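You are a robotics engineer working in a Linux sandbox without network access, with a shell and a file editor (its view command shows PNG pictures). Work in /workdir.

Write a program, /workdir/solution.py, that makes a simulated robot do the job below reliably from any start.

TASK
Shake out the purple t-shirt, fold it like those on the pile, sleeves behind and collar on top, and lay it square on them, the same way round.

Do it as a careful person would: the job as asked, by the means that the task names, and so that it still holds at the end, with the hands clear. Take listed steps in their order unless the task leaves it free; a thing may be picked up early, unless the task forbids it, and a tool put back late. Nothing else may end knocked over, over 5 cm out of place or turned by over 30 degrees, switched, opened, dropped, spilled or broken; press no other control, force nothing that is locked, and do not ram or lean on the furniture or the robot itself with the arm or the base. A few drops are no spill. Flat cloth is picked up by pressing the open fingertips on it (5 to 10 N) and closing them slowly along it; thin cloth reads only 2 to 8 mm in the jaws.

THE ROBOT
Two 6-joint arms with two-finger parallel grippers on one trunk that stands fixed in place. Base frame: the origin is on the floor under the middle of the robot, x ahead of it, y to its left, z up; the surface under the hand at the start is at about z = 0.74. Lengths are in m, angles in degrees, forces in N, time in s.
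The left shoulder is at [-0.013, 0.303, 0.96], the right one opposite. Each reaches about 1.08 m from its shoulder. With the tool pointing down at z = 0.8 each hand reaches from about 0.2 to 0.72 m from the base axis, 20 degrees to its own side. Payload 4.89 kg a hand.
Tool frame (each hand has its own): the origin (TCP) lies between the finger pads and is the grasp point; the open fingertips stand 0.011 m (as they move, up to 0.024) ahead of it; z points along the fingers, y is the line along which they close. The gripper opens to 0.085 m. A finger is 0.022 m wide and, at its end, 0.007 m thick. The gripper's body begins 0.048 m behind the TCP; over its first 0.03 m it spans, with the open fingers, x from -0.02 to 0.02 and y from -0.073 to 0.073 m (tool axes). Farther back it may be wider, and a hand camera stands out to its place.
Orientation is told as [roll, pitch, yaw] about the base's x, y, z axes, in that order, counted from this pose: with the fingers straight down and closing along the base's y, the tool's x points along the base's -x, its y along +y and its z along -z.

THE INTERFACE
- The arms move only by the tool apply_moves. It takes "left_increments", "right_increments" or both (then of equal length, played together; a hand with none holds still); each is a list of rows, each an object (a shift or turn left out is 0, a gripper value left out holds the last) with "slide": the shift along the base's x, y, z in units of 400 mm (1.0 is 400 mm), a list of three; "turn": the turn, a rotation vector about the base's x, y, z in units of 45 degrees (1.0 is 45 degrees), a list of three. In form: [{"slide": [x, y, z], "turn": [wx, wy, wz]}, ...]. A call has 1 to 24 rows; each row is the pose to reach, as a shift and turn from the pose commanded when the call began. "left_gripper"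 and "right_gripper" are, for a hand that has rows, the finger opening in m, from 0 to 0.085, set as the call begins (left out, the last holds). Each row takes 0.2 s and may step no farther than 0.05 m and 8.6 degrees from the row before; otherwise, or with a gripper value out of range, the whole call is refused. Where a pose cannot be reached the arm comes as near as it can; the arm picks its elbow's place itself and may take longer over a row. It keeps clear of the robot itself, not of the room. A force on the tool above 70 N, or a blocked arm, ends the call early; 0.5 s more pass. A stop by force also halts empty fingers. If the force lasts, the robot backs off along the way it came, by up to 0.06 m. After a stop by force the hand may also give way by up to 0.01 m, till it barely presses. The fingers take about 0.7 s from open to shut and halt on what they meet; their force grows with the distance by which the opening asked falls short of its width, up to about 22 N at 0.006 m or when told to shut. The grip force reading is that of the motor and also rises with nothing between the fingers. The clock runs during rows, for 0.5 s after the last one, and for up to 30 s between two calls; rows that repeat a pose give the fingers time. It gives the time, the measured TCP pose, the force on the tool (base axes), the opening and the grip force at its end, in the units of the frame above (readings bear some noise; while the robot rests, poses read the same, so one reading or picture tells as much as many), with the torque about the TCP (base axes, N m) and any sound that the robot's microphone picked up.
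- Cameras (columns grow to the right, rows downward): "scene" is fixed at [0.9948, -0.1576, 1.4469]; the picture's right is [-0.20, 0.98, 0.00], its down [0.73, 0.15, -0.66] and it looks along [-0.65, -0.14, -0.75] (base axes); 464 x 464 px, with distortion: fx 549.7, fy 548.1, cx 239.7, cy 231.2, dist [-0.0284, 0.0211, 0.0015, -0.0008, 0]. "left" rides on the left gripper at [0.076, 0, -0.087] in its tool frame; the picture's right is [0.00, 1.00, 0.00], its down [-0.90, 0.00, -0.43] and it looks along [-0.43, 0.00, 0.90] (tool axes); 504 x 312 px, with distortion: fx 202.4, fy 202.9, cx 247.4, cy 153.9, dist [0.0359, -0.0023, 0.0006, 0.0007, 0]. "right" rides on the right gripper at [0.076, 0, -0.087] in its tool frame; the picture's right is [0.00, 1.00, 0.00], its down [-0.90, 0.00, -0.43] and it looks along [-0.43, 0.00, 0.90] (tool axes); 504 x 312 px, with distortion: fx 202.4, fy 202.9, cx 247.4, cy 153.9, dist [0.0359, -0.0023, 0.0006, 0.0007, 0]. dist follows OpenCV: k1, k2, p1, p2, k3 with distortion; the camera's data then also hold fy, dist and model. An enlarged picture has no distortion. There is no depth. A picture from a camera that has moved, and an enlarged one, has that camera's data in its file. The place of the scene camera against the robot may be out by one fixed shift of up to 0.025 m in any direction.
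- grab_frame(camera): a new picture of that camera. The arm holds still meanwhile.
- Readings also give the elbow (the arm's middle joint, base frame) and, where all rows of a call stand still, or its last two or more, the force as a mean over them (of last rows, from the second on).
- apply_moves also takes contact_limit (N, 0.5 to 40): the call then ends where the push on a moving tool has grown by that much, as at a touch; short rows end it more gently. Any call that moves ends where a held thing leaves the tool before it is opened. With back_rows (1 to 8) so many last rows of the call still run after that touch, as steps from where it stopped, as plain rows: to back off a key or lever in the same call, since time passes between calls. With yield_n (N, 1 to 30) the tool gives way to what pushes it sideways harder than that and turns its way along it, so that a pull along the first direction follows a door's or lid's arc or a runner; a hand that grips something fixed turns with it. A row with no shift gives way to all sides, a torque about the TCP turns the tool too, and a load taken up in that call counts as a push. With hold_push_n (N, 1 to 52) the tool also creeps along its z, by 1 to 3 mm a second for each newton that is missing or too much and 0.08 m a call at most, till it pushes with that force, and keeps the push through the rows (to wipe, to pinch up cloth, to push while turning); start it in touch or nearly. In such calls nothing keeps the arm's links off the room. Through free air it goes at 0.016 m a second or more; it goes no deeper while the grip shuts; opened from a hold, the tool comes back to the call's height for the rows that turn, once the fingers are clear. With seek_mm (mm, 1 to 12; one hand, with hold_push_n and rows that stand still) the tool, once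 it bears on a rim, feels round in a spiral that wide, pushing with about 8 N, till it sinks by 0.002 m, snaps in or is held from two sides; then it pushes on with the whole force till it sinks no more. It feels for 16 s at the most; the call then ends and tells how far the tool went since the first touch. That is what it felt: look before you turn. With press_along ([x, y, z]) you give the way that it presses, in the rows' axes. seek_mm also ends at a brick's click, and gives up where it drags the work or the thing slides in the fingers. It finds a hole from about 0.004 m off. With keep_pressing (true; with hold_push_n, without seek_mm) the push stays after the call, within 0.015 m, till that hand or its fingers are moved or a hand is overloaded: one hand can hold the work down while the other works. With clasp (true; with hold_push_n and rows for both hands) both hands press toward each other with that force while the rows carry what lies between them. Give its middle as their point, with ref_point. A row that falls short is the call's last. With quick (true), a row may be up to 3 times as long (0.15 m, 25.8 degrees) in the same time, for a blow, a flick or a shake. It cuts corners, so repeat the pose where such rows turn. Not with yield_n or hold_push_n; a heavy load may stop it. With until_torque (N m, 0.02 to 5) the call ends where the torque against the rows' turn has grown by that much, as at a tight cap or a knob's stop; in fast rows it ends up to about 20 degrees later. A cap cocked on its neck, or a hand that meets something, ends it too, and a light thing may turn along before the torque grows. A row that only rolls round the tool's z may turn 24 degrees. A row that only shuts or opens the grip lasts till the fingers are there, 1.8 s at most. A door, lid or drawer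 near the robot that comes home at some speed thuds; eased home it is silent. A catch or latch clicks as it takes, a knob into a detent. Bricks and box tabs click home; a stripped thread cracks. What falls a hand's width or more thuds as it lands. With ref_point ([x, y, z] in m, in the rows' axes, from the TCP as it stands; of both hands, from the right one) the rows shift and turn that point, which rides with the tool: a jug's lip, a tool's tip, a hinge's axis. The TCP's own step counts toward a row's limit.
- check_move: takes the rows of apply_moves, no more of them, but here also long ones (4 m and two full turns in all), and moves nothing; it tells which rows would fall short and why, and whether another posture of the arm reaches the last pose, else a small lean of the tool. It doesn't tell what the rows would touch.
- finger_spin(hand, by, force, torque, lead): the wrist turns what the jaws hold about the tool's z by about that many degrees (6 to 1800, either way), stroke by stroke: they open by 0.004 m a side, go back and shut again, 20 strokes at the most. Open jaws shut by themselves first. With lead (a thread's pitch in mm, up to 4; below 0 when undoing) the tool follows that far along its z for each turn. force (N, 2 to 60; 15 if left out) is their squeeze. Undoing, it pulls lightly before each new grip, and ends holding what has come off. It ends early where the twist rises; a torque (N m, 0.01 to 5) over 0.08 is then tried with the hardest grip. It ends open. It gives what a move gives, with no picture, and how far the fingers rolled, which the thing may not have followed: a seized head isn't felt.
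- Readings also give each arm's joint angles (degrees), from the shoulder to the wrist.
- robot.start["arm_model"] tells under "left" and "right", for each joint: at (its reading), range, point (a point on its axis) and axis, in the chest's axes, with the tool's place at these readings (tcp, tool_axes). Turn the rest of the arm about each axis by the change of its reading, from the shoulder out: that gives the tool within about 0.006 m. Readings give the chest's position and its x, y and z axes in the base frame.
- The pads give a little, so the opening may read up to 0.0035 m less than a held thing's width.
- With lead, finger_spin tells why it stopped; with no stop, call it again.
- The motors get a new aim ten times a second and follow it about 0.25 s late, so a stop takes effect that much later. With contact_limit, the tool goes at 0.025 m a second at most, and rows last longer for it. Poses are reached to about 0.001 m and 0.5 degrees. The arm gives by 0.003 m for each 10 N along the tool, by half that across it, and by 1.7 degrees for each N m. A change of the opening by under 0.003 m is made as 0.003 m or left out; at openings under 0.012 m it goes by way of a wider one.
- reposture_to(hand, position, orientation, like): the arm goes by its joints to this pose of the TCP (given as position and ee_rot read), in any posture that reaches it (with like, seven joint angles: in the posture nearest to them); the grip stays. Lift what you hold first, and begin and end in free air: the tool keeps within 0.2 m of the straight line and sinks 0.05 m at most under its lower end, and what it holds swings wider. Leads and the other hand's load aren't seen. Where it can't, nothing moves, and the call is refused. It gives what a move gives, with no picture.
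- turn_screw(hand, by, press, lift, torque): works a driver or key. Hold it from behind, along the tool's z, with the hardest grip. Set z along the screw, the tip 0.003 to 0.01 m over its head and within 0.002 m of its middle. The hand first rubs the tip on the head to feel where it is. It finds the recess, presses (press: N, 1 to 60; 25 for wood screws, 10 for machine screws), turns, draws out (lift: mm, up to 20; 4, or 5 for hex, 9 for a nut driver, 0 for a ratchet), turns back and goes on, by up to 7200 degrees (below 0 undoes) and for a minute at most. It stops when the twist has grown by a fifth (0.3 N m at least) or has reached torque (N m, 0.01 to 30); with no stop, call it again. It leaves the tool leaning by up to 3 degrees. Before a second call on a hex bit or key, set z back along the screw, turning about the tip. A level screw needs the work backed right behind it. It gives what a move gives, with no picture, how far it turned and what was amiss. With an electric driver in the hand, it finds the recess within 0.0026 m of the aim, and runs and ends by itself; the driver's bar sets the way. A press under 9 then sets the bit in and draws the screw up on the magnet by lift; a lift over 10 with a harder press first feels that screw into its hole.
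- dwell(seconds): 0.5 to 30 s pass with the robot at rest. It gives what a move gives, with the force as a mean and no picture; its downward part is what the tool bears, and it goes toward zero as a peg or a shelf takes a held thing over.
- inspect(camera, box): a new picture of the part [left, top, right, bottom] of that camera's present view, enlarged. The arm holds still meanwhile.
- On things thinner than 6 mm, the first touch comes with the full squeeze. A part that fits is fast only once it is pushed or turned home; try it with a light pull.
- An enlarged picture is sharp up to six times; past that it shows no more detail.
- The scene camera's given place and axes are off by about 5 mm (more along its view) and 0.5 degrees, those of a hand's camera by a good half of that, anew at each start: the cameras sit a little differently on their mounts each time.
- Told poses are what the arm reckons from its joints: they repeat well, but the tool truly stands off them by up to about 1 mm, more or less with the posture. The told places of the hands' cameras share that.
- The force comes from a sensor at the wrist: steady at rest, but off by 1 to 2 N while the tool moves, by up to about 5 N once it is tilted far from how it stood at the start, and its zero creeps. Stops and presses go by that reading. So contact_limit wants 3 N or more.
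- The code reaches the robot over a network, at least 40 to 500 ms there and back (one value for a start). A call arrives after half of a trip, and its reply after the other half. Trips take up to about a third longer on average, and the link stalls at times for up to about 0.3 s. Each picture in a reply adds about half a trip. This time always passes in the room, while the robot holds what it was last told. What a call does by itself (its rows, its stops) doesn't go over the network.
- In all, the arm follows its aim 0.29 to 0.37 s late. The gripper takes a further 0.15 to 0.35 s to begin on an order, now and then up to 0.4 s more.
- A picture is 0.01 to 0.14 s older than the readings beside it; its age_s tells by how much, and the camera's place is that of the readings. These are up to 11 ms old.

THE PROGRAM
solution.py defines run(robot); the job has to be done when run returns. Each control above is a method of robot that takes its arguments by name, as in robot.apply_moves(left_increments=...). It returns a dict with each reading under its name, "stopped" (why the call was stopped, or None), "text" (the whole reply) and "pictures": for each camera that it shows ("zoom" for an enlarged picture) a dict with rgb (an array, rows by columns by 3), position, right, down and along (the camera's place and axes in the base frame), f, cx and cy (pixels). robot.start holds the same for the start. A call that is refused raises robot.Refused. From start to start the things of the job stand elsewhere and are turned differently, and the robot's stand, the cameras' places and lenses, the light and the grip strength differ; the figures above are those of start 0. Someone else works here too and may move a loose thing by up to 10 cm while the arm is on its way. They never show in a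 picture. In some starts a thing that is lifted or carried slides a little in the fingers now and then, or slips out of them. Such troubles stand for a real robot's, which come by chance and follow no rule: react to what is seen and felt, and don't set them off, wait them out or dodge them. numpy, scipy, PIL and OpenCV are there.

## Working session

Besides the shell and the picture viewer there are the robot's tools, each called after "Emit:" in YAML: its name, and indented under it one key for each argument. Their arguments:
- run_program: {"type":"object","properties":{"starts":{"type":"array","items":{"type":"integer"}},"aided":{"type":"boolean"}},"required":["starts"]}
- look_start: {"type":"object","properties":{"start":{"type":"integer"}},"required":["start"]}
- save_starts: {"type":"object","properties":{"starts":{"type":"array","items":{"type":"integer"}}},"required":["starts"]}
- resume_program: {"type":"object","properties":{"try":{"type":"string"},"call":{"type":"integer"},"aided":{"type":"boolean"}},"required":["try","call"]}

Start 0 reads:
clock: 0.0
left_position: [0.5583, -0.0497, 1.0291]
left_ee_rot: [0.0, 0.1, 0.0]
left_ft_force: [0.0, 0.0, 0.0]
left_ft_torque: [0.0, 0.0, 0.0]
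left_gripper_width: 0.0853
left_grip_force: 0.1
left_joint angles: [32.0, 26.0, 0.0, 74.4, 100.4, 90.0, 32.1]
left_elbow: [0.2139, 0.3149, 1.3419]
right_position: [0.4822, -0.4831, 1.1028]
right_ee_rot: [0.0, -0.1, 0.1]
right_ft_force: [0.0, 0.0, 0.0]
right_ft_torque: [0.0, 0.0, 0.0]
right_gripper_width: 0.0853
right_grip_force: 0.0
right_joint angles: [-26.9, -11.6, 0.0, 106.2, 94.6, 89.9, -26.9]
right_elbow: [-0.0131, -0.375, 1.376]
chest position: [0.0, -0.0, 0.96]
chest axes: [[1.0, 0.0002, 0.0], [-0.0002, 1.0, 0.0], [0.0, 0.0, 1.0]]
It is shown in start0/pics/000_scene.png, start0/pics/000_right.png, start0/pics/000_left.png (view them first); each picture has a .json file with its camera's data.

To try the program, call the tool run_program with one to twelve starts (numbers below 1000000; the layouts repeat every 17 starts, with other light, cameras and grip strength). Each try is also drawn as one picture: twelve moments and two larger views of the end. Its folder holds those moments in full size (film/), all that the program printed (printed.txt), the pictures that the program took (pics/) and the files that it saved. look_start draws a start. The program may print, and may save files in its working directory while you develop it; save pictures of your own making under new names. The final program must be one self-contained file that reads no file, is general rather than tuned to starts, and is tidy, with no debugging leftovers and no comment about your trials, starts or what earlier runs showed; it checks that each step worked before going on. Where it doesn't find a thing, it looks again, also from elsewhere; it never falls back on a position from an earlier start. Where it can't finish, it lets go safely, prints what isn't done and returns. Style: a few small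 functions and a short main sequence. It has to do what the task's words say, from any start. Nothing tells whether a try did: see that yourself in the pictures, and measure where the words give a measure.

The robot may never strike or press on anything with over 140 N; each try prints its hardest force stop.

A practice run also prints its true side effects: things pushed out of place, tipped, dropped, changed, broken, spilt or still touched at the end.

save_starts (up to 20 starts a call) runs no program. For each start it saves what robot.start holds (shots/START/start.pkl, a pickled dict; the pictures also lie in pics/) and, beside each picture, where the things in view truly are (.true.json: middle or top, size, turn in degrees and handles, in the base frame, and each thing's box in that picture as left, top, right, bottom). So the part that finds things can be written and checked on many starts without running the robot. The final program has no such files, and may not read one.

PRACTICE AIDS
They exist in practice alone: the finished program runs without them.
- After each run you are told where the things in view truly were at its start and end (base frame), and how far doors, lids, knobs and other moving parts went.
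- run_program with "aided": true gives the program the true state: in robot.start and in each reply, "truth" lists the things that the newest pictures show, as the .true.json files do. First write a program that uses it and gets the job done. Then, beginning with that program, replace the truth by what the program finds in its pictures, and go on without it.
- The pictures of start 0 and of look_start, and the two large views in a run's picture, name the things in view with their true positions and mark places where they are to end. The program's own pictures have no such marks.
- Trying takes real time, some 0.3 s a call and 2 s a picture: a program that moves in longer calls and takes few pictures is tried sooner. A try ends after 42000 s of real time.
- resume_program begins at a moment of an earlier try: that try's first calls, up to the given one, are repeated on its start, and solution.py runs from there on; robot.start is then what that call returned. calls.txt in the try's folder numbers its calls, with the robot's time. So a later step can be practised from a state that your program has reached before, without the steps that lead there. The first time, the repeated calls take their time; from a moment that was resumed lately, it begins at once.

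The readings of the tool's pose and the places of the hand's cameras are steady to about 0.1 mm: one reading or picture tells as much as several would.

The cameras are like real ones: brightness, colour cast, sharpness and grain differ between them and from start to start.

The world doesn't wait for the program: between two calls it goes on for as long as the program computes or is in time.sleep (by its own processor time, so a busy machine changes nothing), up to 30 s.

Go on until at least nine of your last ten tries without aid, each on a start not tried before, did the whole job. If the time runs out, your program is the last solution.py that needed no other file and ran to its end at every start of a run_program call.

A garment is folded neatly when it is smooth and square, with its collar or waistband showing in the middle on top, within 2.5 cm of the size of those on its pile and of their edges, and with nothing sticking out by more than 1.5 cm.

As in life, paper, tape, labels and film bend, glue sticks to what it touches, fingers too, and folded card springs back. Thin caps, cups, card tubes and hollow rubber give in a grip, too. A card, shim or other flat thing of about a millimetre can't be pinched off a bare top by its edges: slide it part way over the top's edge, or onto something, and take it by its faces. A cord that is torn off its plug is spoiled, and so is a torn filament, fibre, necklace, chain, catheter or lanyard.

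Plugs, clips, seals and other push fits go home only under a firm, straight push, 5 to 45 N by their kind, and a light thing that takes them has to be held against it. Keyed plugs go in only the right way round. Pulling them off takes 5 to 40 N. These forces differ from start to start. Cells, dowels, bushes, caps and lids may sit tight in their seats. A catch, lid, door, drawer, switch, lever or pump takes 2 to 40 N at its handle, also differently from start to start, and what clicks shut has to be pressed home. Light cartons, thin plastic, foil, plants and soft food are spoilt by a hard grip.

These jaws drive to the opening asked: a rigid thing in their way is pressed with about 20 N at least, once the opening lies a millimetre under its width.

```bash
cd /workdir; ls -laR . | head -50; cat start0/pics/*.json; nproc; free -g; python3 -c "import sys; print(sys.version)"; pip list 2>/dev/null
```

```text
.:
total 16
drwxr-xr-x  4 agent agent 4096 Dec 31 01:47 .
drwxr-xr-x 22 root  root  4096 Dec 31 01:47 ..
drwxr-xr-x  2 agent agent 4096 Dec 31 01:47 pics
drwxr-xr-x  3 agent agent 4096 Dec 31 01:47 start0

./pics:
total 8
drwxr-xr-x 2 agent agent 4096 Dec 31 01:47 .
drwxr-xr-x 4 agent agent 4096 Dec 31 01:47 ..

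./start0:
total 12
drwxr-xr-x 3 agent agent 4096 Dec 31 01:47 .
drwxr-xr-x 4 agent agent 4096 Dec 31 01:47 ..
drwxr-xr-x 2 agent agent 4096 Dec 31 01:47 pics

./start0/pics:
total 760
drwxr-xr-x 2 agent agent   4096 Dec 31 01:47 .
drwxr-xr-x 3 agent agent   4096 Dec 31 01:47 ..
-rw-r--r-- 1 agent agent    272 Jan  1  1970 000_left.json
-rw-r--r-- 1 agent agent 221661 Jan  1  1970 000_left.png
-rw-r--r-- 1 agent agent    274 Jan  1  1970 000_right.json
-rw-r--r-- 1 agent agent 217204 Jan  1  1970 000_right.png
-rw-r--r-- 1 agent agent    278 Jan  1  1970 000_scene.json
-rw-r--r-- 1 agent agent 308932 Jan  1  1970 000_scene.png
{"position": [0.4819, -0.0491, 1.1164], "right": [-0.0, 1.0, 0.0008], "down": [0.9034, -0.0003, 0.4287], "along": [0.4287, 0.0007, -0.9034], "f": 202.4, "cx": 247.4, "cy": 153.9, "fy": 202.9, "dist": [0.0359, -0.0023, 0.0006, 0.0007, 0], "model": "radial", "age_s": 0.044}{"position": [0.4059, -0.4831, 1.1908], "right": [-0.0008, 1.0, 0.0014], "down": [0.9026, 0.0001, 0.4304], "along": [0.4304, 0.0016, -0.9026], "f": 202.4, "cx": 247.4, "cy": 153.9, "fy": 202.9, "dist": [0.0359, -0.0023, 0.0006, 0.0007, 0], "model": "radial", "age_s": 0.036}{"position": [0.9948, -0.1576, 1.4469], "right": [-0.2046, 0.9788, 0.0], "down": [0.7343, 0.1535, -0.6613], "along": [-0.6473, -0.1353, -0.7501], "f": 549.7, "cx": 239.7, "cy": 231.2, "fy": 548.1, "dist": [-0.0284, 0.0211, 0.0015, -0.0008, 0], "model": "radial", "age_s": 0.087}2
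               total        used        free      shared  buff/cache   available
Mem:               3           0           3           0           0           3
Swap:              0           0           0
3.13.15 (main, Aug  5 2026, 12:25:43) [GCC 15.3.0]
```

View /workdir/start0/pics/000_scene.png

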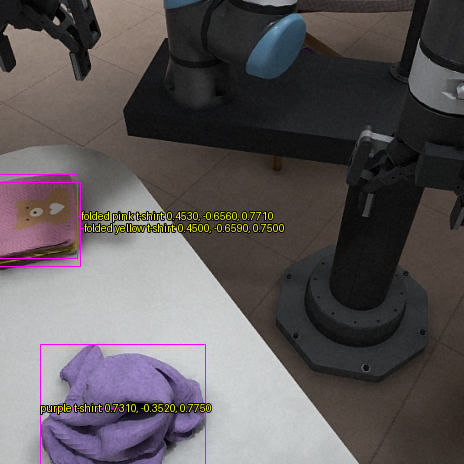

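View /workdir/start0/pics/000_left.png

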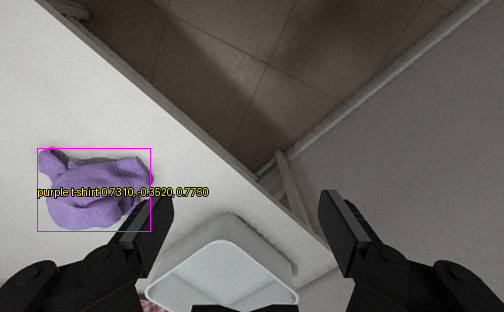

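View /workdir/start0/pics/000_right.png

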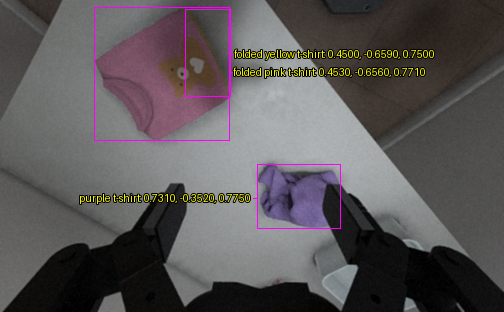

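Emit:
save_starts:
  starts: [0,1,2,3,4,5,6,7,8,9,10,11,12,13,14,15,16]

```text
shots/0: start.pkl, pics/000_scene.true.json, pics/000_right.true.json, pics/000_left.true.json
shots/1: start.pkl, pics/000_scene.true.json, pics/000_right.true.json, pics/000_left.true.json
shots/2: start.pkl, pics/000_scene.true.json, pics/000_right.true.json, pics/000_left.true.json
shots/3: start.pkl, pics/000_scene.true.json, pics/000_right.true.json, pics/000_left.true.json
shots/4: start.pkl, pics/000_scene.true.json, pics/000_right.true.json, pics/000_left.true.json
shots/5: start.pkl, pics/000_scene.true.json, pics/000_right.true.json, pics/000_left.true.json
shots/6: start.pkl, pics/000_scene.true.json, pics/000_right.true.json, pics/000_left.true.json
shots/7: start.pkl, pics/000_scene.true.json, pics/000_right.true.json, pics/000_left.true.json
shots/8: start.pkl, pics/000_scene.true.json, pics/000_right.true.json, pics/000_left.true.json
shots/9: start.pkl, pics/000_scene.true.json, pics/000_right.true.json, pics/000_left.true.json
shots/10: start.pkl, pics/000_scene.true.json, pics/000_right.true.json, pics/000_left.true.json
shots/11: start.pkl, pics/000_scene.true.json, pics/000_right.true.json, pics/000_left.true.json
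shots/12: start.pkl, pics/000_scene.true.json, pics/000_right.true.json, pics/000_left.true.json
shots/13: start.pkl, pics/000_scene.true.json, pics/000_right.true.json, pics/000_left.true.json
shots/14: start.pkl, pics/000_scene.true.json, pics/000_right.true.json, pics/000_left.true.json
shots/15: start.pkl, pics/000_scene.true.json, pics/000_right.true.json, pics/000_left.true.json
shots/16: start.pkl, pics/000_scene.true.json, pics/000_right.true.json, pics/000_left.true.json
```

Emit:
look_start:
  start: 1

```text
clock: 0.0
left_position: [0.627, 0.3837, 1.064]
left_ee_rot: [0.0, 0.0, 0.0]
left_ft_force: [0.0, 0.0, 0.0]
left_ft_torque: [0.0, 0.0, 0.0]
left_gripper_width: 0.0851
left_grip_force: 0.0
left_joint angles: [-10.0, 9.1, 0.0, 91.8, 100.8, 90.0, -10.0]
left_elbow: [0.127, 0.425, 1.3802]
right_position: [0.6084, -0.1353, 1.0792]
right_ee_rot: [0.0, 0.0, -0.1]
right_ft_force: [0.0, 0.0, 0.0]
right_ft_torque: [0.0, 0.0, 0.0]
right_gripper_width: 0.0851
right_grip_force: 0.0
right_joint angles: [14.9, 15.6, 0.0, 81.4, 97.0, 90.0, 15.0]
right_elbow: [0.1691, -0.3842, 1.3689]
chest position: [-0.0, 0.0, 0.9601]
chest axes: [[1.0, -0.0002, 0.0], [0.0002, 1.0, 0.0], [0.0, 0.0, 1.0]]
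pictures: runs/002_start1/pics/000_scene.png, runs/002_start1/pics/000_right.png, runs/002_start1/pics/000_left.png
```

```bash
cd /workdir; cat shots/0/pics/*.true.json; echo; python3 -c "
import pickle
d=pickle.load(open('shots/0/start.pkl','rb'))
for k,v in d.items():
    if k=='pictures':
        for c,p in v.items(): print(c,{a:(b if a!='rgb' else b.shape) for a,b in p.items()})
    else: print(k,repr(v))
"
python3 -c "
import numpy, scipy, cv2, PIL
print(numpy.__version__, scipy.__version__, cv2.__version__, PIL.__version__)"
python3 -c "import mujoco" ; python3 -c "import matplotlib"; python3 -c "import numba"; which gcc g++ cc clang
mkdir -p v
python3 - <<'E'
import cv2, numpy as np
def tile(ss,name):
    rows=[]
    for s in ss:
        a=cv2.imread(f'shots/{s}/pics/000_scene.png'); l=cv2.imread(f'shots/{s}/pics/000_left.png'); r=cv2.imread(f'shots/{s}/pics/000_right.png')
        a=cv2.resize(a,(312,312))
        l=cv2.resize(l,(504,312)); r=cv2.resize(r,(504,312))
        row=np.hstack([a,r,l]); cv2.putText(row,str(s),(5,25),0,1,(0,255,255),2)
        rows.append(row)
    cv2.imwrite(name,np.vstack(rows))
tile(range(0,4),'v/a.png');tile(range(4,8),'v/b.png');tile(range(8,12),'v/c.png');tile(range(12,17),'v/d.png')
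E
```

```text
{"time_s": 0.0, "things": [{"name": "purple t-shirt", "centre": [0.731, -0.352, 0.775], "corners": [[0.793, -0.44, 0.742], [0.798, -0.286, 0.747], [0.664, -0.272, 0.747], [0.651, -0.441, 0.751]], "top_z": 0.857, "own_corners": [[0.767, -0.326, 0.741], [0.746, -0.375, 0.742], [0.656, -0.44, 0.741], [0.718, -0.283, 0.741]], "lies_open": 0.18, "neck": [0.71, -0.372, 0.796], "box": [37, 148, 150, 231]}, {"name": "folded pink t-shirt", "centre": [0.453, -0.656, 0.771], "size": [0.189, 0.229, 0.021], "yaw": -153.0, "tilt": 0, "foot_top_z": [0.761, 0.782]}, {"name": "folded yellow t-shirt", "centre": [0.45, -0.659, 0.75], "size": [0.189, 0.229, 0.021], "yaw": -154.0, "tilt": 0, "foot_top_z": [0.738, 0.762]}]}{"time_s": 0.0, "things": [{"name": "purple t-shirt", "centre": [0.731, -0.352, 0.775], "corners": [[0.793, -0.44, 0.742], [0.798, -0.286, 0.747], [0.664, -0.272, 0.747], [0.651, -0.441, 0.751]], "top_z": 0.857, "own_corners": [[0.767, -0.326, 0.741], [0.746, -0.375, 0.742], [0.656, -0.44, 0.741], [0.718, -0.283, 0.741]], "lies_open": 0.18, "neck": [0.71, -0.372, 0.796], "box": [257, 164, 340, 228]}, {"name": "folded pink t-shirt", "centre": [0.453, -0.656, 0.771], "size": [0.189, 0.229, 0.021], "yaw": -153.0, "tilt": 0, "foot_top_z": [0.761, 0.782], "box": [94, 7, 229, 140]}, {"name": "folded yellow t-shirt", "centre": [0.45, -0.659, 0.75], "size": [0.189, 0.229, 0.021], "yaw": -154.0, "tilt": 0, "foot_top_z": [0.738, 0.762], "box": [185, 9, 230, 96]}]}{"time_s": 0.0, "things": [{"name": "purple t-shirt", "centre": [0.731, -0.352, 0.775], "corners": [[0.793, -0.44, 0.742], [0.798, -0.286, 0.747], [0.664, -0.272, 0.747], [0.651, -0.441, 0.751]], "top_z": 0.857, "own_corners": [[0.767, -0.326, 0.741], [0.746, -0.375, 0.742], [0.656, -0.44, 0.741], [0.718, -0.283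, 0.741]], "lies_open": 0.18, "neck": [0.71, -0.372, 0.796], "box": [40, 344, 205, 472]}, {"name": "folded pink t-shirt", "centre": [0.453, -0.656, 0.771], "size": [0.189, 0.229, 0.021], "yaw": -153.0, "tilt": 0, "foot_top_z": [0.761, 0.782], "box": [-1, 174, 77, 258]}, {"name": "folded yellow t-shirt", "centre": [0.45, -0.659, 0.75], "size": [0.189, 0.229, 0.021], "yaw": -154.0, "tilt": 0, "foot_top_z": [0.738, 0.762], "box": [-1, 182, 80, 266]}]}
stopped None
text 'clock: 0.0\nleft_position: [0.5583, -0.0497, 1.0291]\nleft_ee_rot: [0.0, 0.1, 0.0]\nleft_ft_force: [0.0, 0.0, 0.0]\nleft_ft_torque: [0.0, 0.0, 0.0]\nleft_gripper_width: 0.0853\nleft_grip_force: 0.1\nleft_joint angles: [32.0, 26.0, 0.0, 74.4, 100.4, 90.0, 32.1]\nleft_elbow: [0.2139, 0.3149, 1.3419]\nright_position: [0.4822, -0.4831, 1.1028]\nright_ee_rot: [0.0, -0.1, 0.1]\nright_ft_force: [0.0, 0.0, 0.0]\nright_ft_torque: [0.0, 0.0, 0.0]\nright_gripper_width: 0.0853\nright_grip_force: 0.0\nright_joint angles: [-26.9, -11.6, 0.0, 106.2, 94.6, 89.9, -26.9]\nright_elbow: [-0.0131, -0.375, 1.376]\nchest position: [0.0, -0.0, 0.96]\nchest axes: [[1.0, 0.0002, 0.0], [-0.0002, 1.0, 0.0], [0.0, 0.0, 1.0]]'
clock 0.0
left_position [0.5583, -0.0497, 1.0291]
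left_ee_rot [0.0, 0.1, 0.0]
left_ft_force [0.0, 0.0, 0.0]
left_ft_torque [0.0, 0.0, 0.0]
left_gripper_width 0.0853
left_grip_force 0.1
left_joint angles [32.0, 26.0, 0.0, 74.4, 100.4, 90.0, 32.1]
left_elbow [0.2139, 0.3149, 1.3419]
right_position [0.4822, -0.4831, 1.1028]
right_ee_rot [0.0, -0.1, 0.1]
right_ft_force [0.0, 0.0, 0.0]
right_ft_torque [0.0, 0.0, 0.0]
right_gripper_width 0.0853
right_grip_force 0.0
right_joint angles [-26.9, -11.6, 0.0, 106.2, 94.6, 89.9, -26.9]
right_elbow [-0.0131, -0.375, 1.376]
chest position [0.0, -0.0, 0.96]
chest axes [[1.0, 0.0002, 0.0], [-0.0002, 1.0, 0.0], [0.0, 0.0, 1.0]]
scene {'position': array([ 0.9948, -0.1576,  1.4469]), 'right': array([-0.2046,  0.9788,  0.    ]), 'down': array([ 0.7343,  0.1535, -0.6613]), 'along': array([-0.6473, -0.1353, -0.7501]), 'f': 549.7, 'cx': 239.7, 'cy': 231.2, 'fy': 548.1, 'dist': array([-0.0284,  0.0211,  0.0015, -0.0008,  0.    ]), 'model': 'radial', 'age_s': 0.087, 'rgb': (464, 464, 3)}
right {'position': array([ 0.4059, -0.4831,  1.1908]), 'right': array([-8.0e-04,  1.0e+00,  1.4e-03]), 'down': array([9.026e-01, 1.000e-04, 4.304e-01]), 'along': array([ 0.4304,  0.0016, -0.9026]), 'f': 202.4, 'cx': 247.4, 'cy': 153.9, 'fy': 202.9, 'dist': array([ 0.0359, -0.0023,  0.0006,  0.0007,  0.    ]), 'model': 'radial', 'age_s': 0.036, 'rgb': (312, 504, 3)}
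left {'position': array([ 0.4819, -0.0491,  1.1164]), 'right': array([-0.e+00,  1.e+00,  8.e-04]), 'down': array([ 9.034e-01, -3.000e-04,  4.287e-01]), 'along': array([ 4.287e-01,  7.000e-04, -9.034e-01]), 'f': 202.4, 'cx': 247.4, 'cy': 153.9, 'fy': 202.9, 'dist': array([ 0.0359, -0.0023,  0.0006,  0.0007,  0.    ]), 'model': 'radial', 'age_s': 0.044, 'rgb': (312, 504, 3)}
arm_model {'left': {'at': [32.02, 25.98, 0.0, 74.42, 100.36, 89.96, 32.06], 'range': [[-170.0, 170.0], [-95.0, 112.0], [0.0, 0.0], [2.0, 164.0], [-66.0, 273.0], [-170.0, 170.0], [-175.0, 175.0]], 'point': [[0.06, 0.42, 0.0], [-0.0132, 0.303, 0.0], [-0.0132, 0.303, 0.0], [0.2141, 0.3153, 0.382], [0.541, 0.1109, 0.3112], [0.4737, 0.0032, 0.3112], [0.5584, -0.0498, 0.2112]], 'axis': [[0.0, 0.0, -1.0], [0.5303, 0.8478, 0.0], [0.0, 0.0, 0.0], [0.5303, 0.8478, 0.0], [-0.5303, -0.8478, 0.0], [0.8478, -0.5303, -0.0008], [0.001, 0.0001, 1.0]], 'slides': [False, False, False, False, False, False, False], 'tcp': [0.5582, -0.0498, 0.0691], 'tool_axes': [[-1.0, -0.0006, 0.001], [-0.0006, 1.0, -0.0001], [-0.001, -0.0001, -1.0]]}, 'right': {'at': [-26.86, -11.65, 0.0, 106.24, 94.63, 89.94, -26.94], 'range': [[-170.0, 170.0], [-95.0, 112.0], [0.0, 0.0], [2.0, 164.0], [-66.0, 273.0], [-170.0, 170.0], [-175.0, 175.0]], 'point': [[0.06, -0.42, 0.0], [0.1223, -0.2969, 0.0], [0.1223, -0.2969, 0.0], [-0.0134, -0.375, 0.4162], [0.3352, -0.5515, 0.3849], [0.3926, -0.4382, 0.3849], [0.4819, -0.4833, 0.285]], 'axis': [[0.0, 0.0, 1.0], [0.4518, 0.8921, 0.0], [0.0, 0.0, 0.0], [0.4518, 0.8921, 0.0], [-0.4518, -0.8921, 0.0], [-0.8921, 0.4518, -0.0007], [0.0011, 0.0007, -1.0]], 'slides': [False, False, False, False, False, False, False], 'tcp': [0.4821, -0.4832, 0.1429], 'tool_axes': [[-1.0, -0.0014, -0.0011], [-0.0014, 1.0, 0.0007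], [0.0011, 0.0007, -1.0]]}}
2.3.5 1.16.1 4.12.0 12.3.0Traceback (most recent call last):
  File "<string>", line 1, in <module>
    import matplotlib
ModuleNotFoundError: No module named 'matplotlib'
Traceback (most recent call last):
  File "<string>", line 1, in <module>
    import numba
ModuleNotFoundError: No module named 'numba'
which: no gcc in (/usr/local/sbin:/usr/local/bin:/usr/sbin:/usr/bin:/sbin:/bin)
which: no g++ in (/usr/local/sbin:/usr/local/bin:/usr/sbin:/usr/bin:/sbin:/bin)
which: no cc in (/usr/local/sbin:/usr/local/bin:/usr/sbin:/usr/bin:/sbin:/bin)
which: no clang in (/usr/local/sbin:/usr/local/bin:/usr/sbin:/usr/bin:/sbin:/bin)
```

View /workdir/v/a.png

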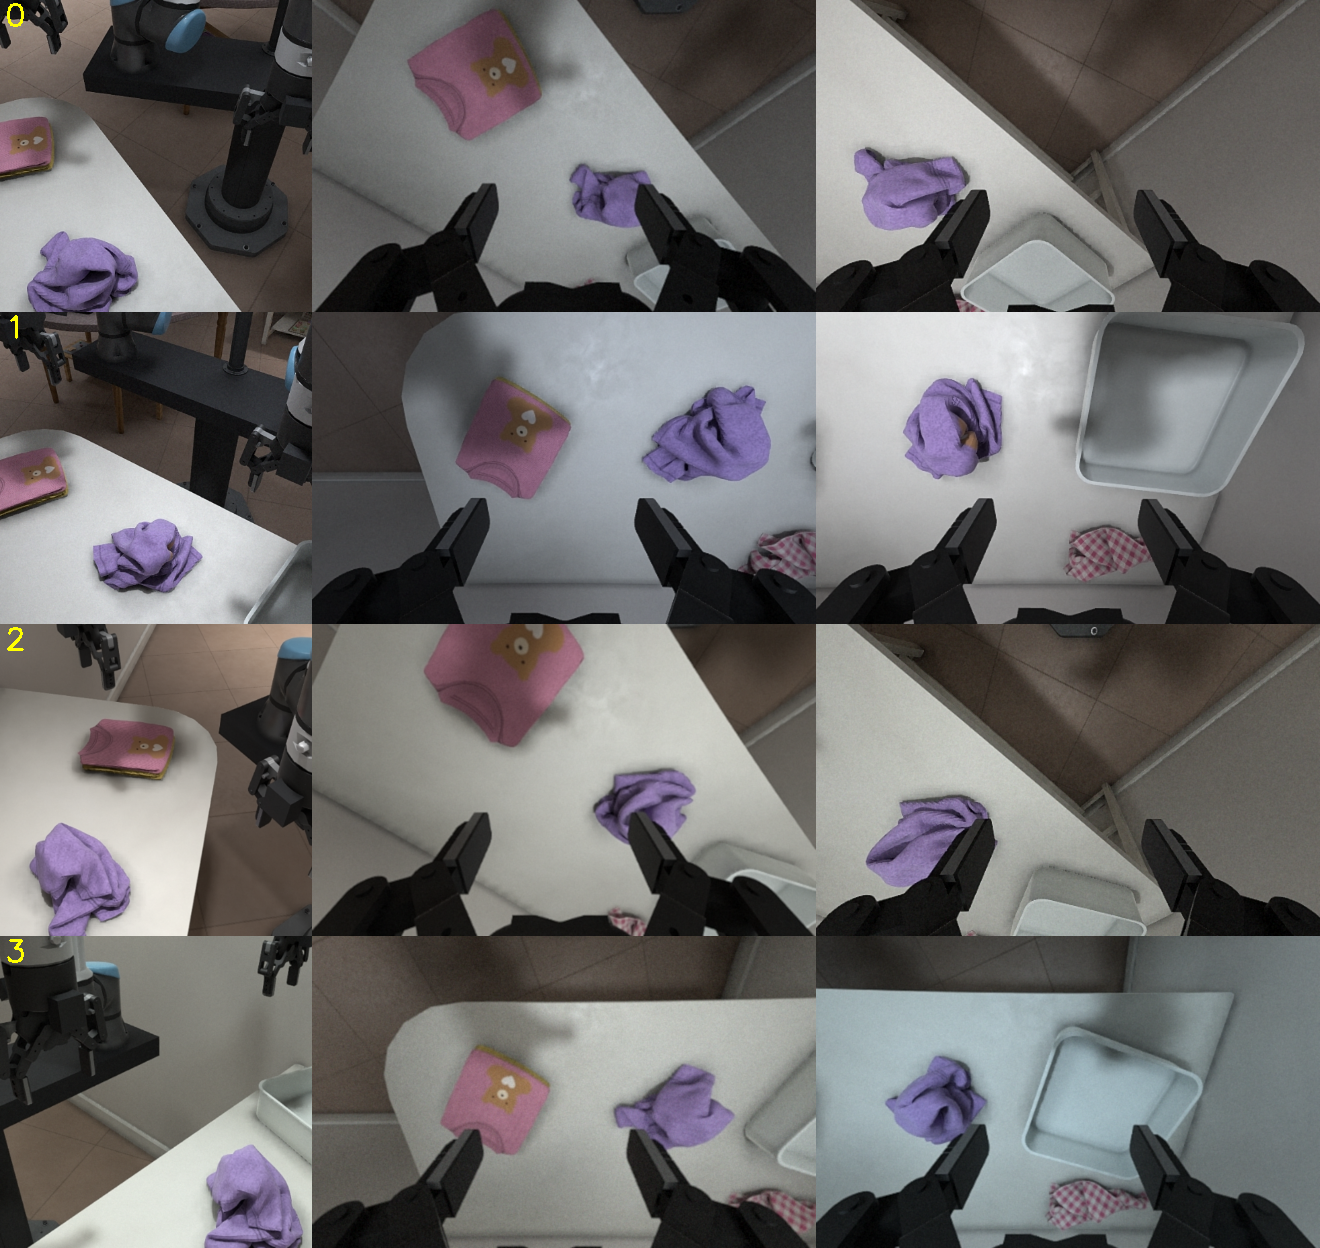

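View /workdir/v/b.png

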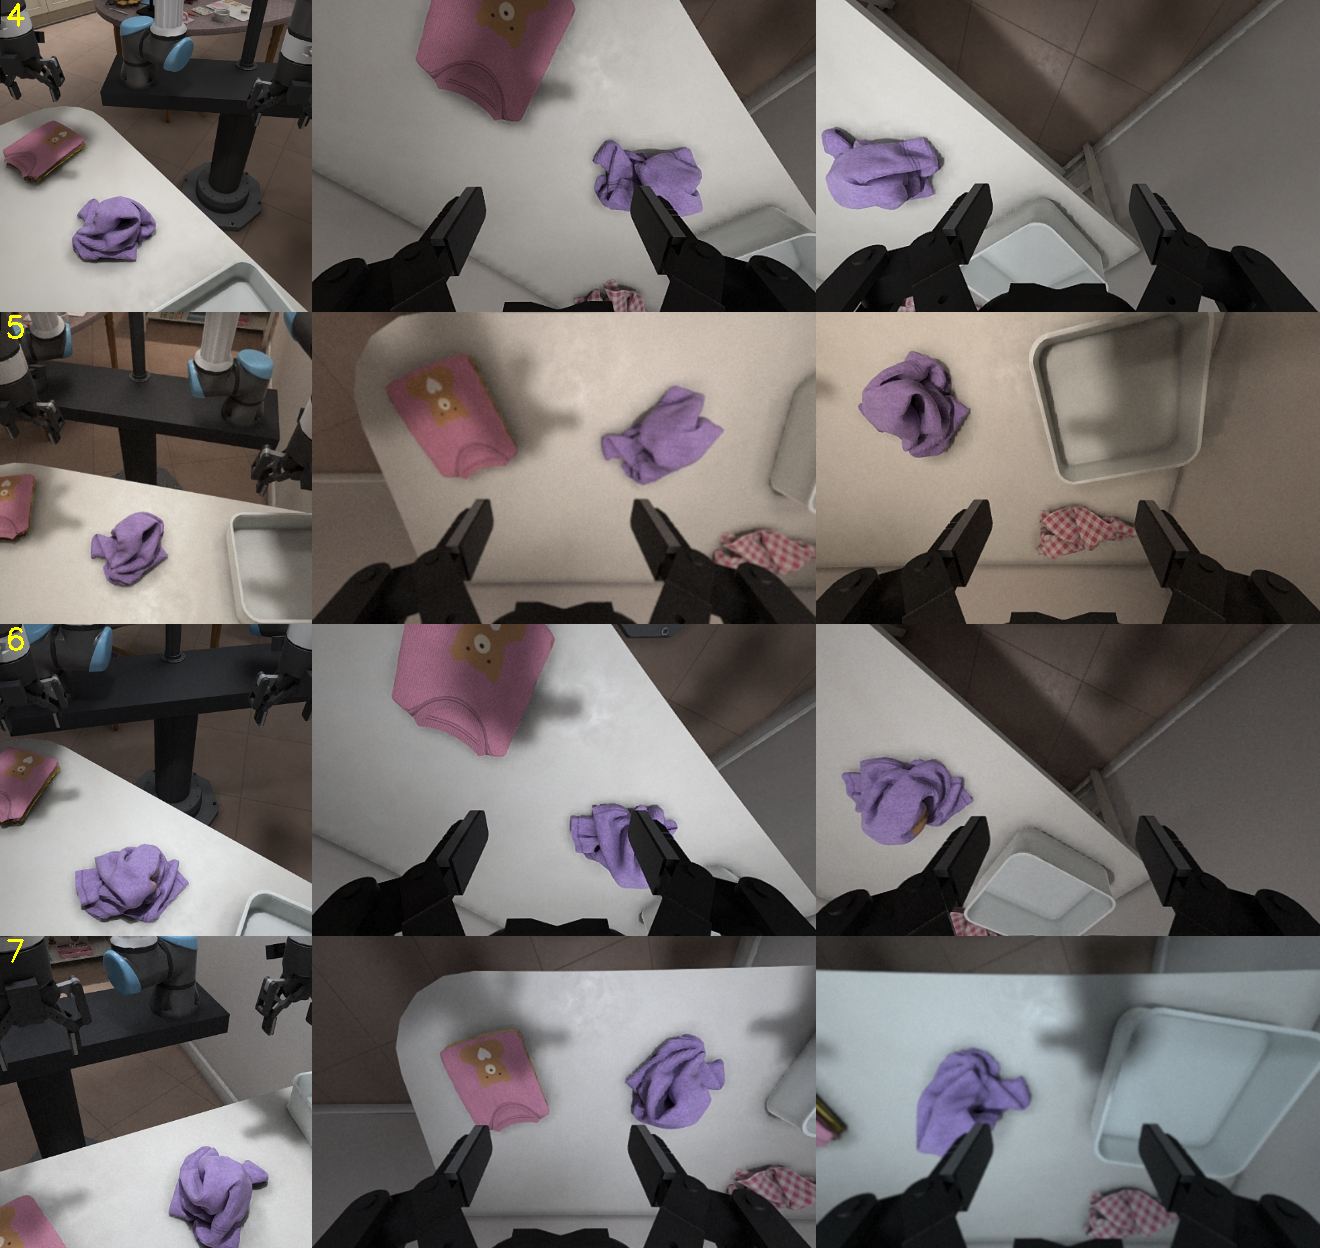

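View /workdir/v/c.png

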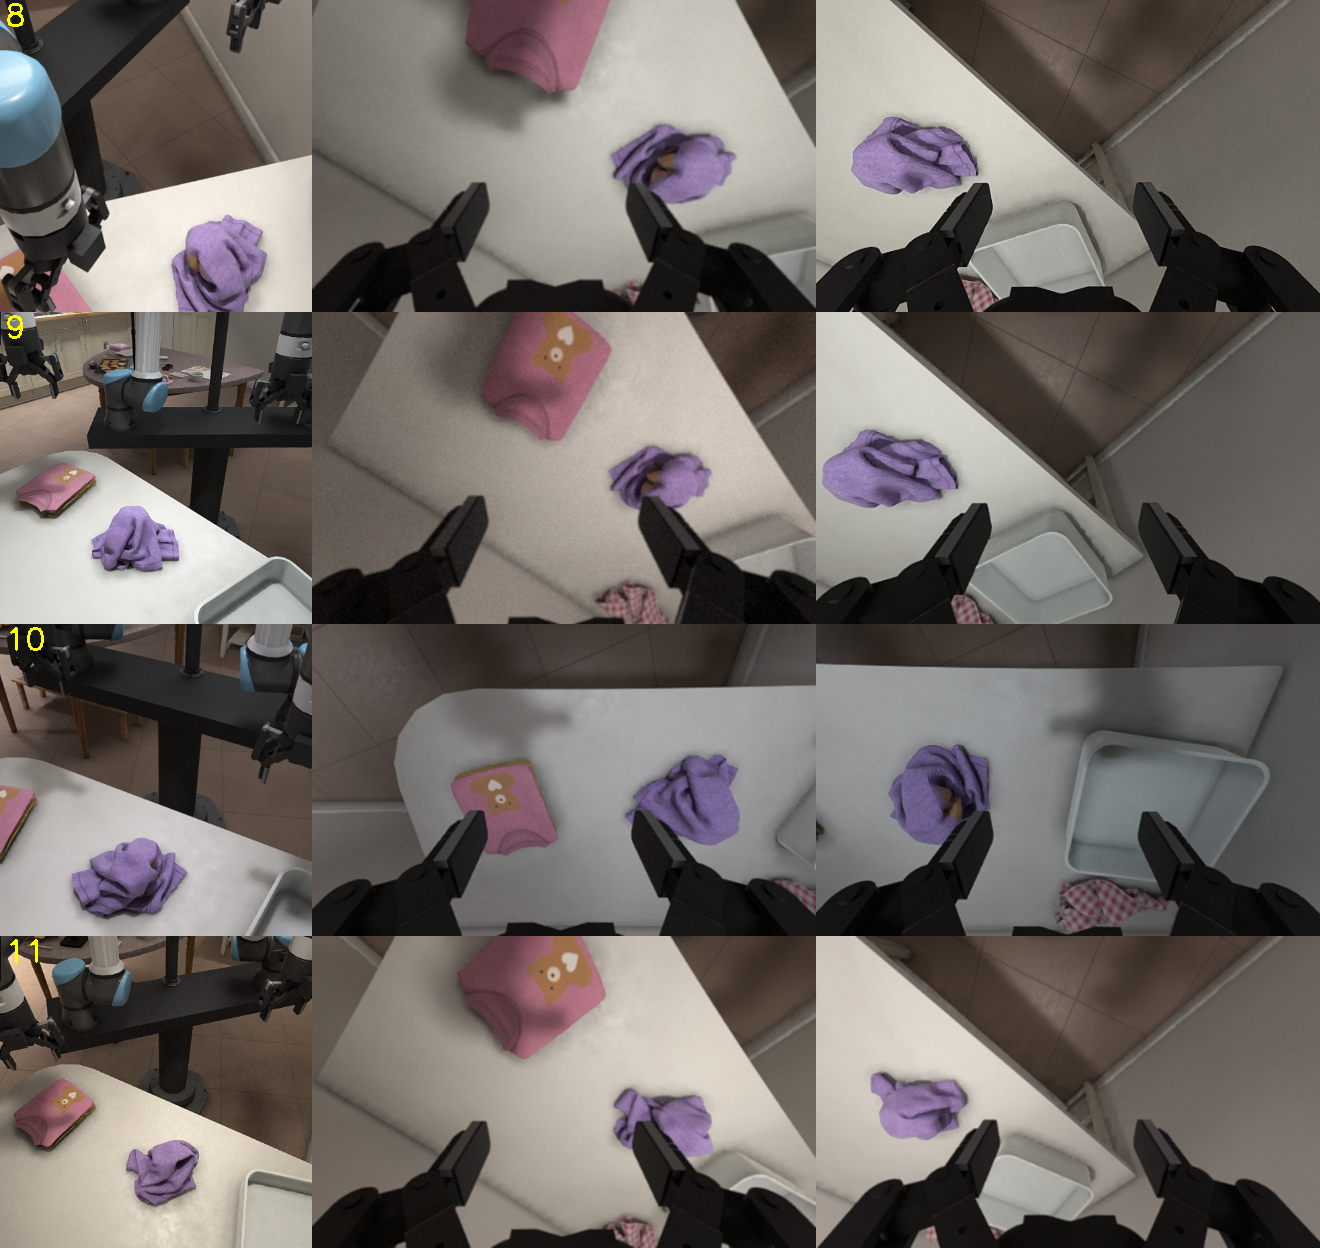

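View /workdir/v/d.png

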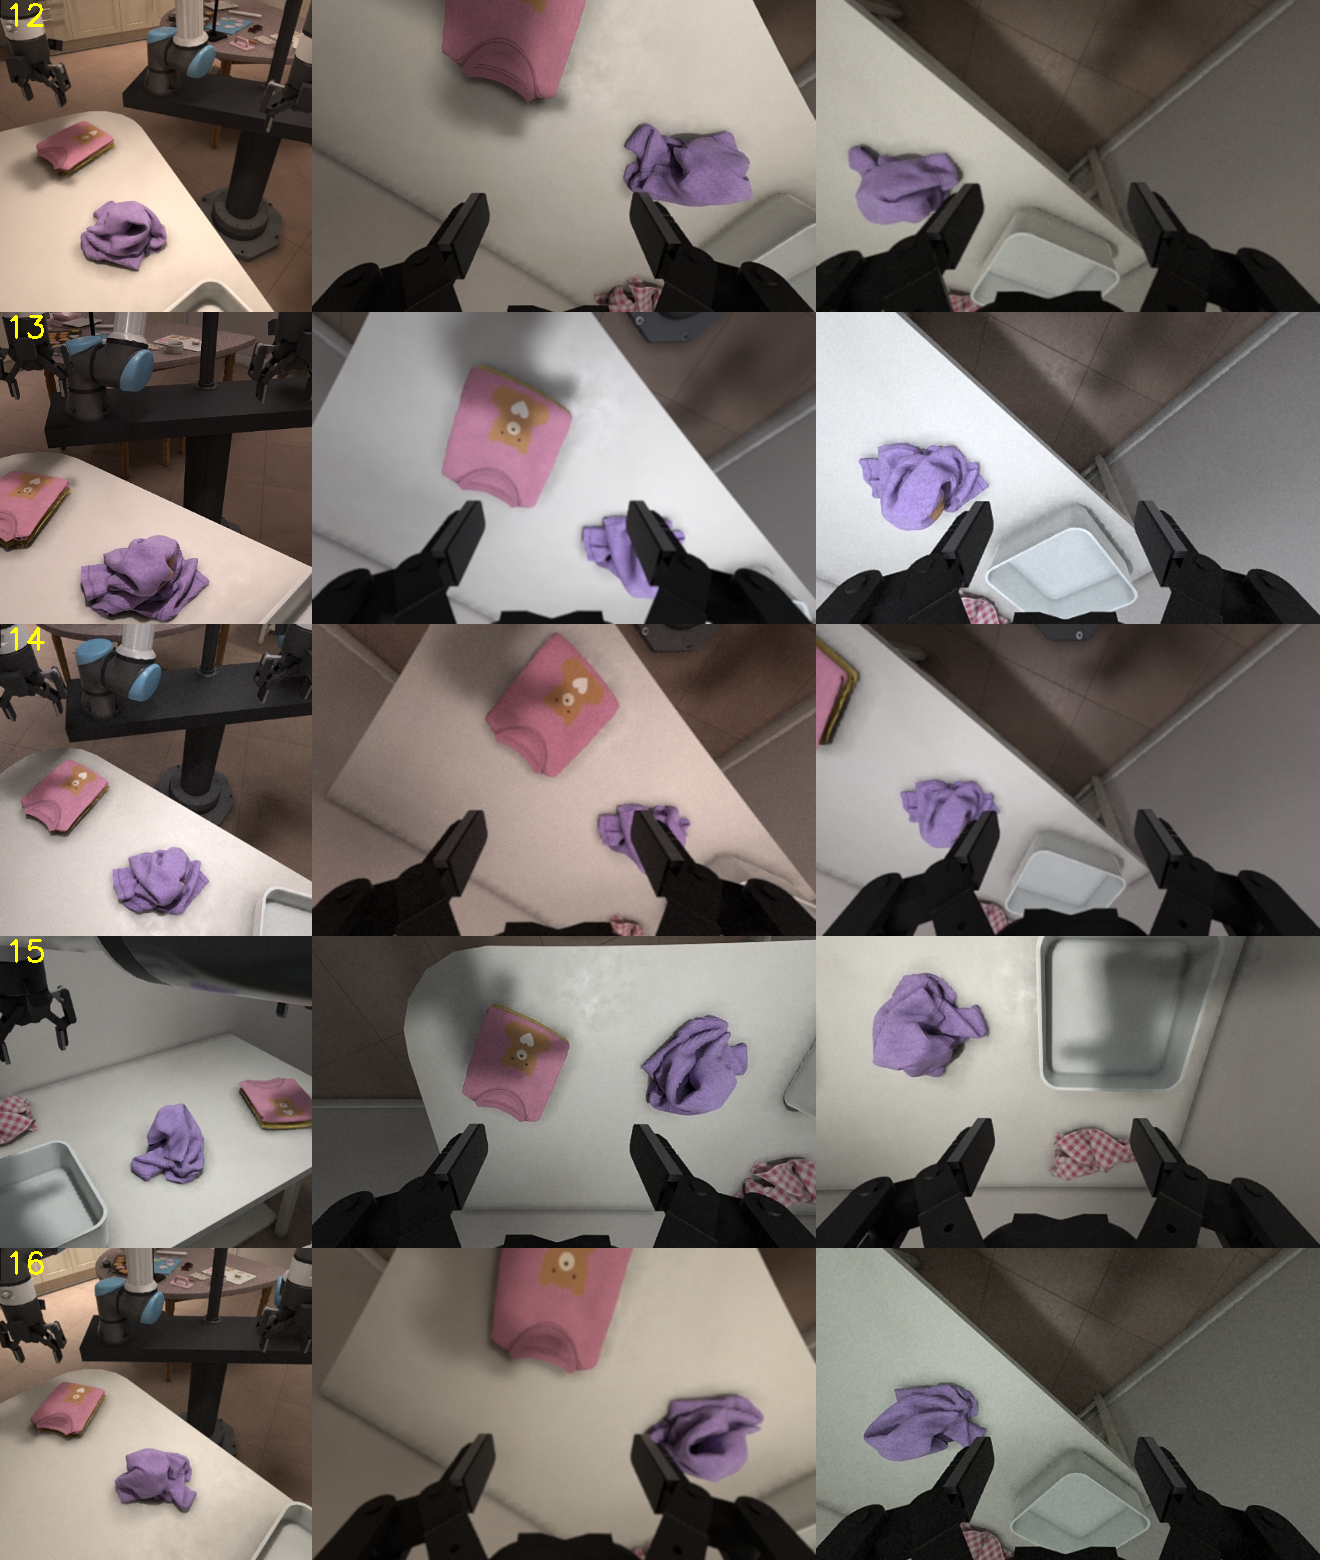

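```bash
cd /workdir; python3 -c "
import importlib.metadata as m
for d in m.distributions(): print(d.metadata['Name'], d.version)
"; python3 - <<'E'
import json,pickle
for s in range(17):
    th={}
    for c in ['scene','left','right']:
        for t in json.load(open(f'shots/{s}/pics/000_{c}.true.json'))['things']: th[t['name']]=t
    d=pickle.load(open(f'shots/{s}/start.pkl','rb'))
    print(s,d['left_position'],d['right_position'],d['pictures']['scene']['position'],d['pictures']['scene']['rgb'].shape,d['pictures']['left']['rgb'].shape,d['pictures']['left']['f'])
    for n,t in th.items(): print('   ',n,t['centre'],t.get('size'),t.get('yaw'),t.get('foot_top_z'),t.get('top_z'),t.get('lies_open'))
E
```

```text
opencv-python-headless 4.12.0.88
PyOpenGL 3.1.10
scipy 1.16.1
pillow 12.3.0
fsspec 2024.12.0
numpy 2.3.5
absl-py 2.2.2
glfw 2.10.0
mujoco 3.10.0
etils 1.12.0
typing_extensions 4.15.0
importlib_resources 6.4.4
zipp 3.21.0
0 [0.5583, -0.0497, 1.0291] [0.4822, -0.4831, 1.1028] [ 0.9948 -0.1576  1.4469] (464, 464, 3) (312, 504, 3) 202.4
    purple t-shirt [0.731, -0.352, 0.775] None None None 0.857 0.18
    folded pink t-shirt [0.453, -0.656, 0.771] [0.189, 0.229, 0.021] -153.0 [0.761, 0.782] None None
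    folded yellow t-shirt [0.45, -0.659, 0.75] [0.189, 0.229, 0.021] -154.0 [0.738, 0.762] None None
1 [0.627, 0.3837, 1.064] [0.6084, -0.1353, 1.0792] [0.9714 0.4126 1.4514] (464, 464, 3) (312, 504, 3) 202.4
    purple t-shirt [0.669, 0.165, 0.772] None None None 0.851 0.2
    folded pink t-shirt [0.685, -0.235, 0.771] [0.189, 0.229, 0.021] -121.0 [0.761, 0.782] None None
    washing tub [0.624, 0.552, 0.782] [0.27, 0.26, 0.085] -97.0 [0.74, 0.825] None None
    folded yellow t-shirt [0.682, -0.236, 0.75] [0.189, 0.229, 0.021] -122.0 [0.738, 0.762] None None
2 [0.4686, -0.0735, 1.0131] [0.5104, -0.5182, 1.049] [0.7626 0.0918 1.4367] (464, 464, 3) (312, 504, 3) 202.4
    purple t-shirt [0.678, -0.335, 0.775] None None None 0.857 0.19
    folded pink t-shirt [0.417, -0.608, 0.771] [0.189, 0.229, 0.021] -134.0 [0.761, 0.782] None None
    folded yellow t-shirt [0.417, -0.613, 0.75] [0.189, 0.229, 0.021] -135.0 [0.738, 0.762] None None
3 [0.5718, 0.4833, 1.0664] [0.5597, -0.029, 1.0621] [ 0.9688 -0.238   1.3272] (464, 464, 3) (312, 504, 3) 202.4
    purple t-shirt [0.716, 0.218, 0.775] None None None 0.857 0.18
    washing tub [0.711, 0.566, 0.782] [0.27, 0.26, 0.085] -110.0 [0.74, 0.825] None None
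    folded pink t-shirt [0.706, -0.168, 0.771] [0.189, 0.229, 0.021] -120.0 [0.761, 0.782] None None
    folded yellow t-shirt [0.704, -0.168, 0.75] [0.189, 0.229, 0.021] -121.0 [0.738, 0.762] None None
4 [0.5596, -0.0341, 1.0322] [0.533, -0.5711, 1.0405] [ 1.0546 -0.2362  1.4342] (464, 464, 3) (312, 504, 3) 202.4
    purple t-shirt [0.696, -0.387, 0.775] None None None 0.857 0.18
    folded pink t-shirt [0.442, -0.67, 0.771] [0.189, 0.229, 0.021] -123.0 [0.761, 0.782] None None
    folded yellow t-shirt [0.447, -0.672, 0.75] [0.189, 0.229, 0.021] -124.0 [0.738, 0.762] None None
5 [0.6139, 0.4609, 1.1026] [0.5592, -0.0407, 1.0794] [0.9473 0.3117 1.5257] (464, 464, 3) (312, 504, 3) 202.4
    purple t-shirt [0.616, 0.168, 0.775] None None None 0.857 0.18
    washing tub [0.602, 0.562, 0.782] [0.27, 0.26, 0.085] -78.0 [0.74, 0.825] None None
    folded pink t-shirt [0.585, -0.243, 0.771] [0.189, 0.229, 0.021] -71.0 [0.761, 0.782] None None
    folded yellow t-shirt [0.589, -0.245, 0.75] [0.189, 0.229, 0.021] -72.0 [0.738, 0.762] None None
6 [0.556, 0.0675, 1.0433] [0.4584, -0.3939, 1.0153] [ 1.0036 -0.2519  1.4522] (464, 464, 3) (312, 504, 3) 202.4
    purple t-shirt [0.696, -0.25, 0.772] None None None 0.851 0.2
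    folded pink t-shirt [0.38, -0.522, 0.771] [0.189, 0.229, 0.021] -121.0 [0.761, 0.782] None None
    folded yellow t-shirt [0.384, -0.524, 0.75] [0.189, 0.229, 0.021] -122.0 [0.738, 0.762] None None
7 [0.546, 0.4284, 1.0222] [0.5602, 0.0003, 1.0835] [1.0096e+00 6.0000e-04 1.3910e+00] (464, 464, 3) (312, 504, 3) 202.4
    purple t-shirt [0.666, 0.242, 0.775] None None None 0.857 0.19
    washing tub [0.638, 0.634, 0.782] [0.27, 0.26, 0.085] -99.0 [0.74, 0.825] None None
    folded pink t-shirt [0.668, -0.132, 0.771] [0.189, 0.229, 0.021] -75.0 [0.761, 0.782] None None
    folded yellow t-shirt [0.673, -0.131, 0.75] [0.189, 0.229, 0.021] -76.0 [0.738, 0.762] None None
8 [0.5607, -0.0199, 1.0572] [0.555, -0.5557, 1.0279] [ 0.7533 -0.6816  1.5059] (464, 464, 3) (312, 504, 3) 202.4
    purple t-shirt [0.677, -0.331, 0.772] None None None 0.851 0.2
    folded pink t-shirt [0.412, -0.58, 0.771] [0.189, 0.229, 0.021] -113.0 [0.761, 0.782] None None
9 [0.5594, 0.0255, 1.0614] [0.503, -0.5669, 1.1043] [ 1.1694 -0.2758  1.3568] (464, 464, 3) (312, 504, 3) 202.4
    purple t-shirt [0.677, -0.331, 0.772] None None None 0.851 0.2
    folded pink t-shirt [0.452, -0.6, 0.771] [0.189, 0.229, 0.021] -121.0 [0.761, 0.782] None None
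    folded yellow t-shirt [0.456, -0.602, 0.75] [0.189, 0.229, 0.021] -122.0 [0.738, 0.762] None None
10 [0.5866, 0.4585, 1.021] [0.5574, -0.0568, 1.0527] [1.0388 0.4642 1.4285] (464, 464, 3) (312, 504, 3) 202.4
    purple t-shirt [0.719, 0.215, 0.772] None None None 0.851 0.2
    washing tub [0.735, 0.61, 0.782] [0.27, 0.26, 0.085] -99.0 [0.74, 0.825] None None
    folded pink t-shirt [0.748, -0.168, 0.771] [0.189, 0.229, 0.021] -75.0 [0.761, 0.782] None None
    folded yellow t-shirt [0.753, -0.167, 0.75] [0.189, 0.229, 0.021] -76.0 [0.738, 0.762] None None
11 [0.5574, 0.0601, 1.0962] [0.5248, -0.5212, 1.0809] [ 0.982  -0.384   1.5332] (464, 464, 3) (312, 504, 3) 202.4
    purple t-shirt [0.731, -0.281, 0.775] None None None 0.857 0.18
    folded pink t-shirt [0.447, -0.571, 0.771] [0.189, 0.229, 0.021] -147.0 [0.761, 0.782] None None
    folded yellow t-shirt [0.44, -0.579, 0.75] [0.189, 0.229, 0.021] -148.0 [0.738, 0.762] None None
12 [0.5594, 0.0338, 1.0377] [0.6107, -0.519, 1.0296] [ 1.0995 -0.0352  1.3975] (464, 464, 3) (312, 504, 3) 202.4
    purple t-shirt [0.731, -0.281, 0.775] None None None 0.857 0.18
    folded pink t-shirt [0.477, -0.58, 0.771] [0.189, 0.229, 0.021] -113.0 [0.761, 0.782] None None
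    folded yellow t-shirt [0.476, -0.586, 0.75] [0.189, 0.229, 0.021] -114.0 [0.738, 0.762] None None
13 [0.5595, -0.038, 1.042] [0.4025, -0.4949, 1.0133] [ 1.1144 -0.3441  1.2999] (464, 464, 3) (312, 504, 3) 202.4
    purple t-shirt [0.696, -0.321, 0.772] None None None 0.851 0.2
    folded pink t-shirt [0.454, -0.589, 0.771] [0.189, 0.229, 0.021] -115.0 [0.761, 0.782] None None
    folded yellow t-shirt [0.456, -0.593, 0.75] [0.189, 0.229, 0.021] -116.0 [0.738, 0.762] None None
14 [0.4737, -0.0267, 1.1125] [0.4155, -0.5398, 1.0854] [ 0.9465 -0.3639  1.5007] (464, 464, 3) (312, 504, 3) 202.4
    purple t-shirt [0.696, -0.321, 0.772] None None None 0.851 0.2
    folded pink t-shirt [0.405, -0.557, 0.771] [0.189, 0.229, 0.021] -134.0 [0.761, 0.782] None None
    folded yellow t-shirt [0.405, -0.562, 0.75] [0.189, 0.229, 0.021] -135.0 [0.738, 0.762] None None
15 [0.6191, 0.4228, 1.1003] [0.546, -0.1287, 1.0851] [0.0239 0.546  1.3928] (464, 464, 3) (312, 504, 3) 202.4
    purple t-shirt [0.616, 0.142, 0.775] None None None 0.857 0.19
    folded pink t-shirt [0.621, -0.225, 0.771] [0.189, 0.229, 0.021] -115.0 [0.761, 0.782] None None
    washing tub [0.586, 0.518, 0.782] [0.27, 0.26, 0.085] -91.0 [0.74, 0.825] None None
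    folded yellow t-shirt [0.62, -0.225, 0.75] [0.189, 0.229, 0.021] -116.0 [0.738, 0.762] None None
16 [0.5564, 0.0663, 1.0703] [0.5502, -0.5133, 1.0259] [ 1.1099 -0.2011  1.4308] (464, 464, 3) (312, 504, 3) 202.4
    purple t-shirt [0.713, -0.229, 0.775] None None None 0.857 0.19
    folded pink t-shirt [0.463, -0.52, 0.771] [0.189, 0.229, 0.021] -105.0 [0.761, 0.782] None None
    folded yellow t-shirt [0.461, -0.527, 0.75] [0.189, 0.229, 0.021] -107.0 [0.738, 0.762] None None
```

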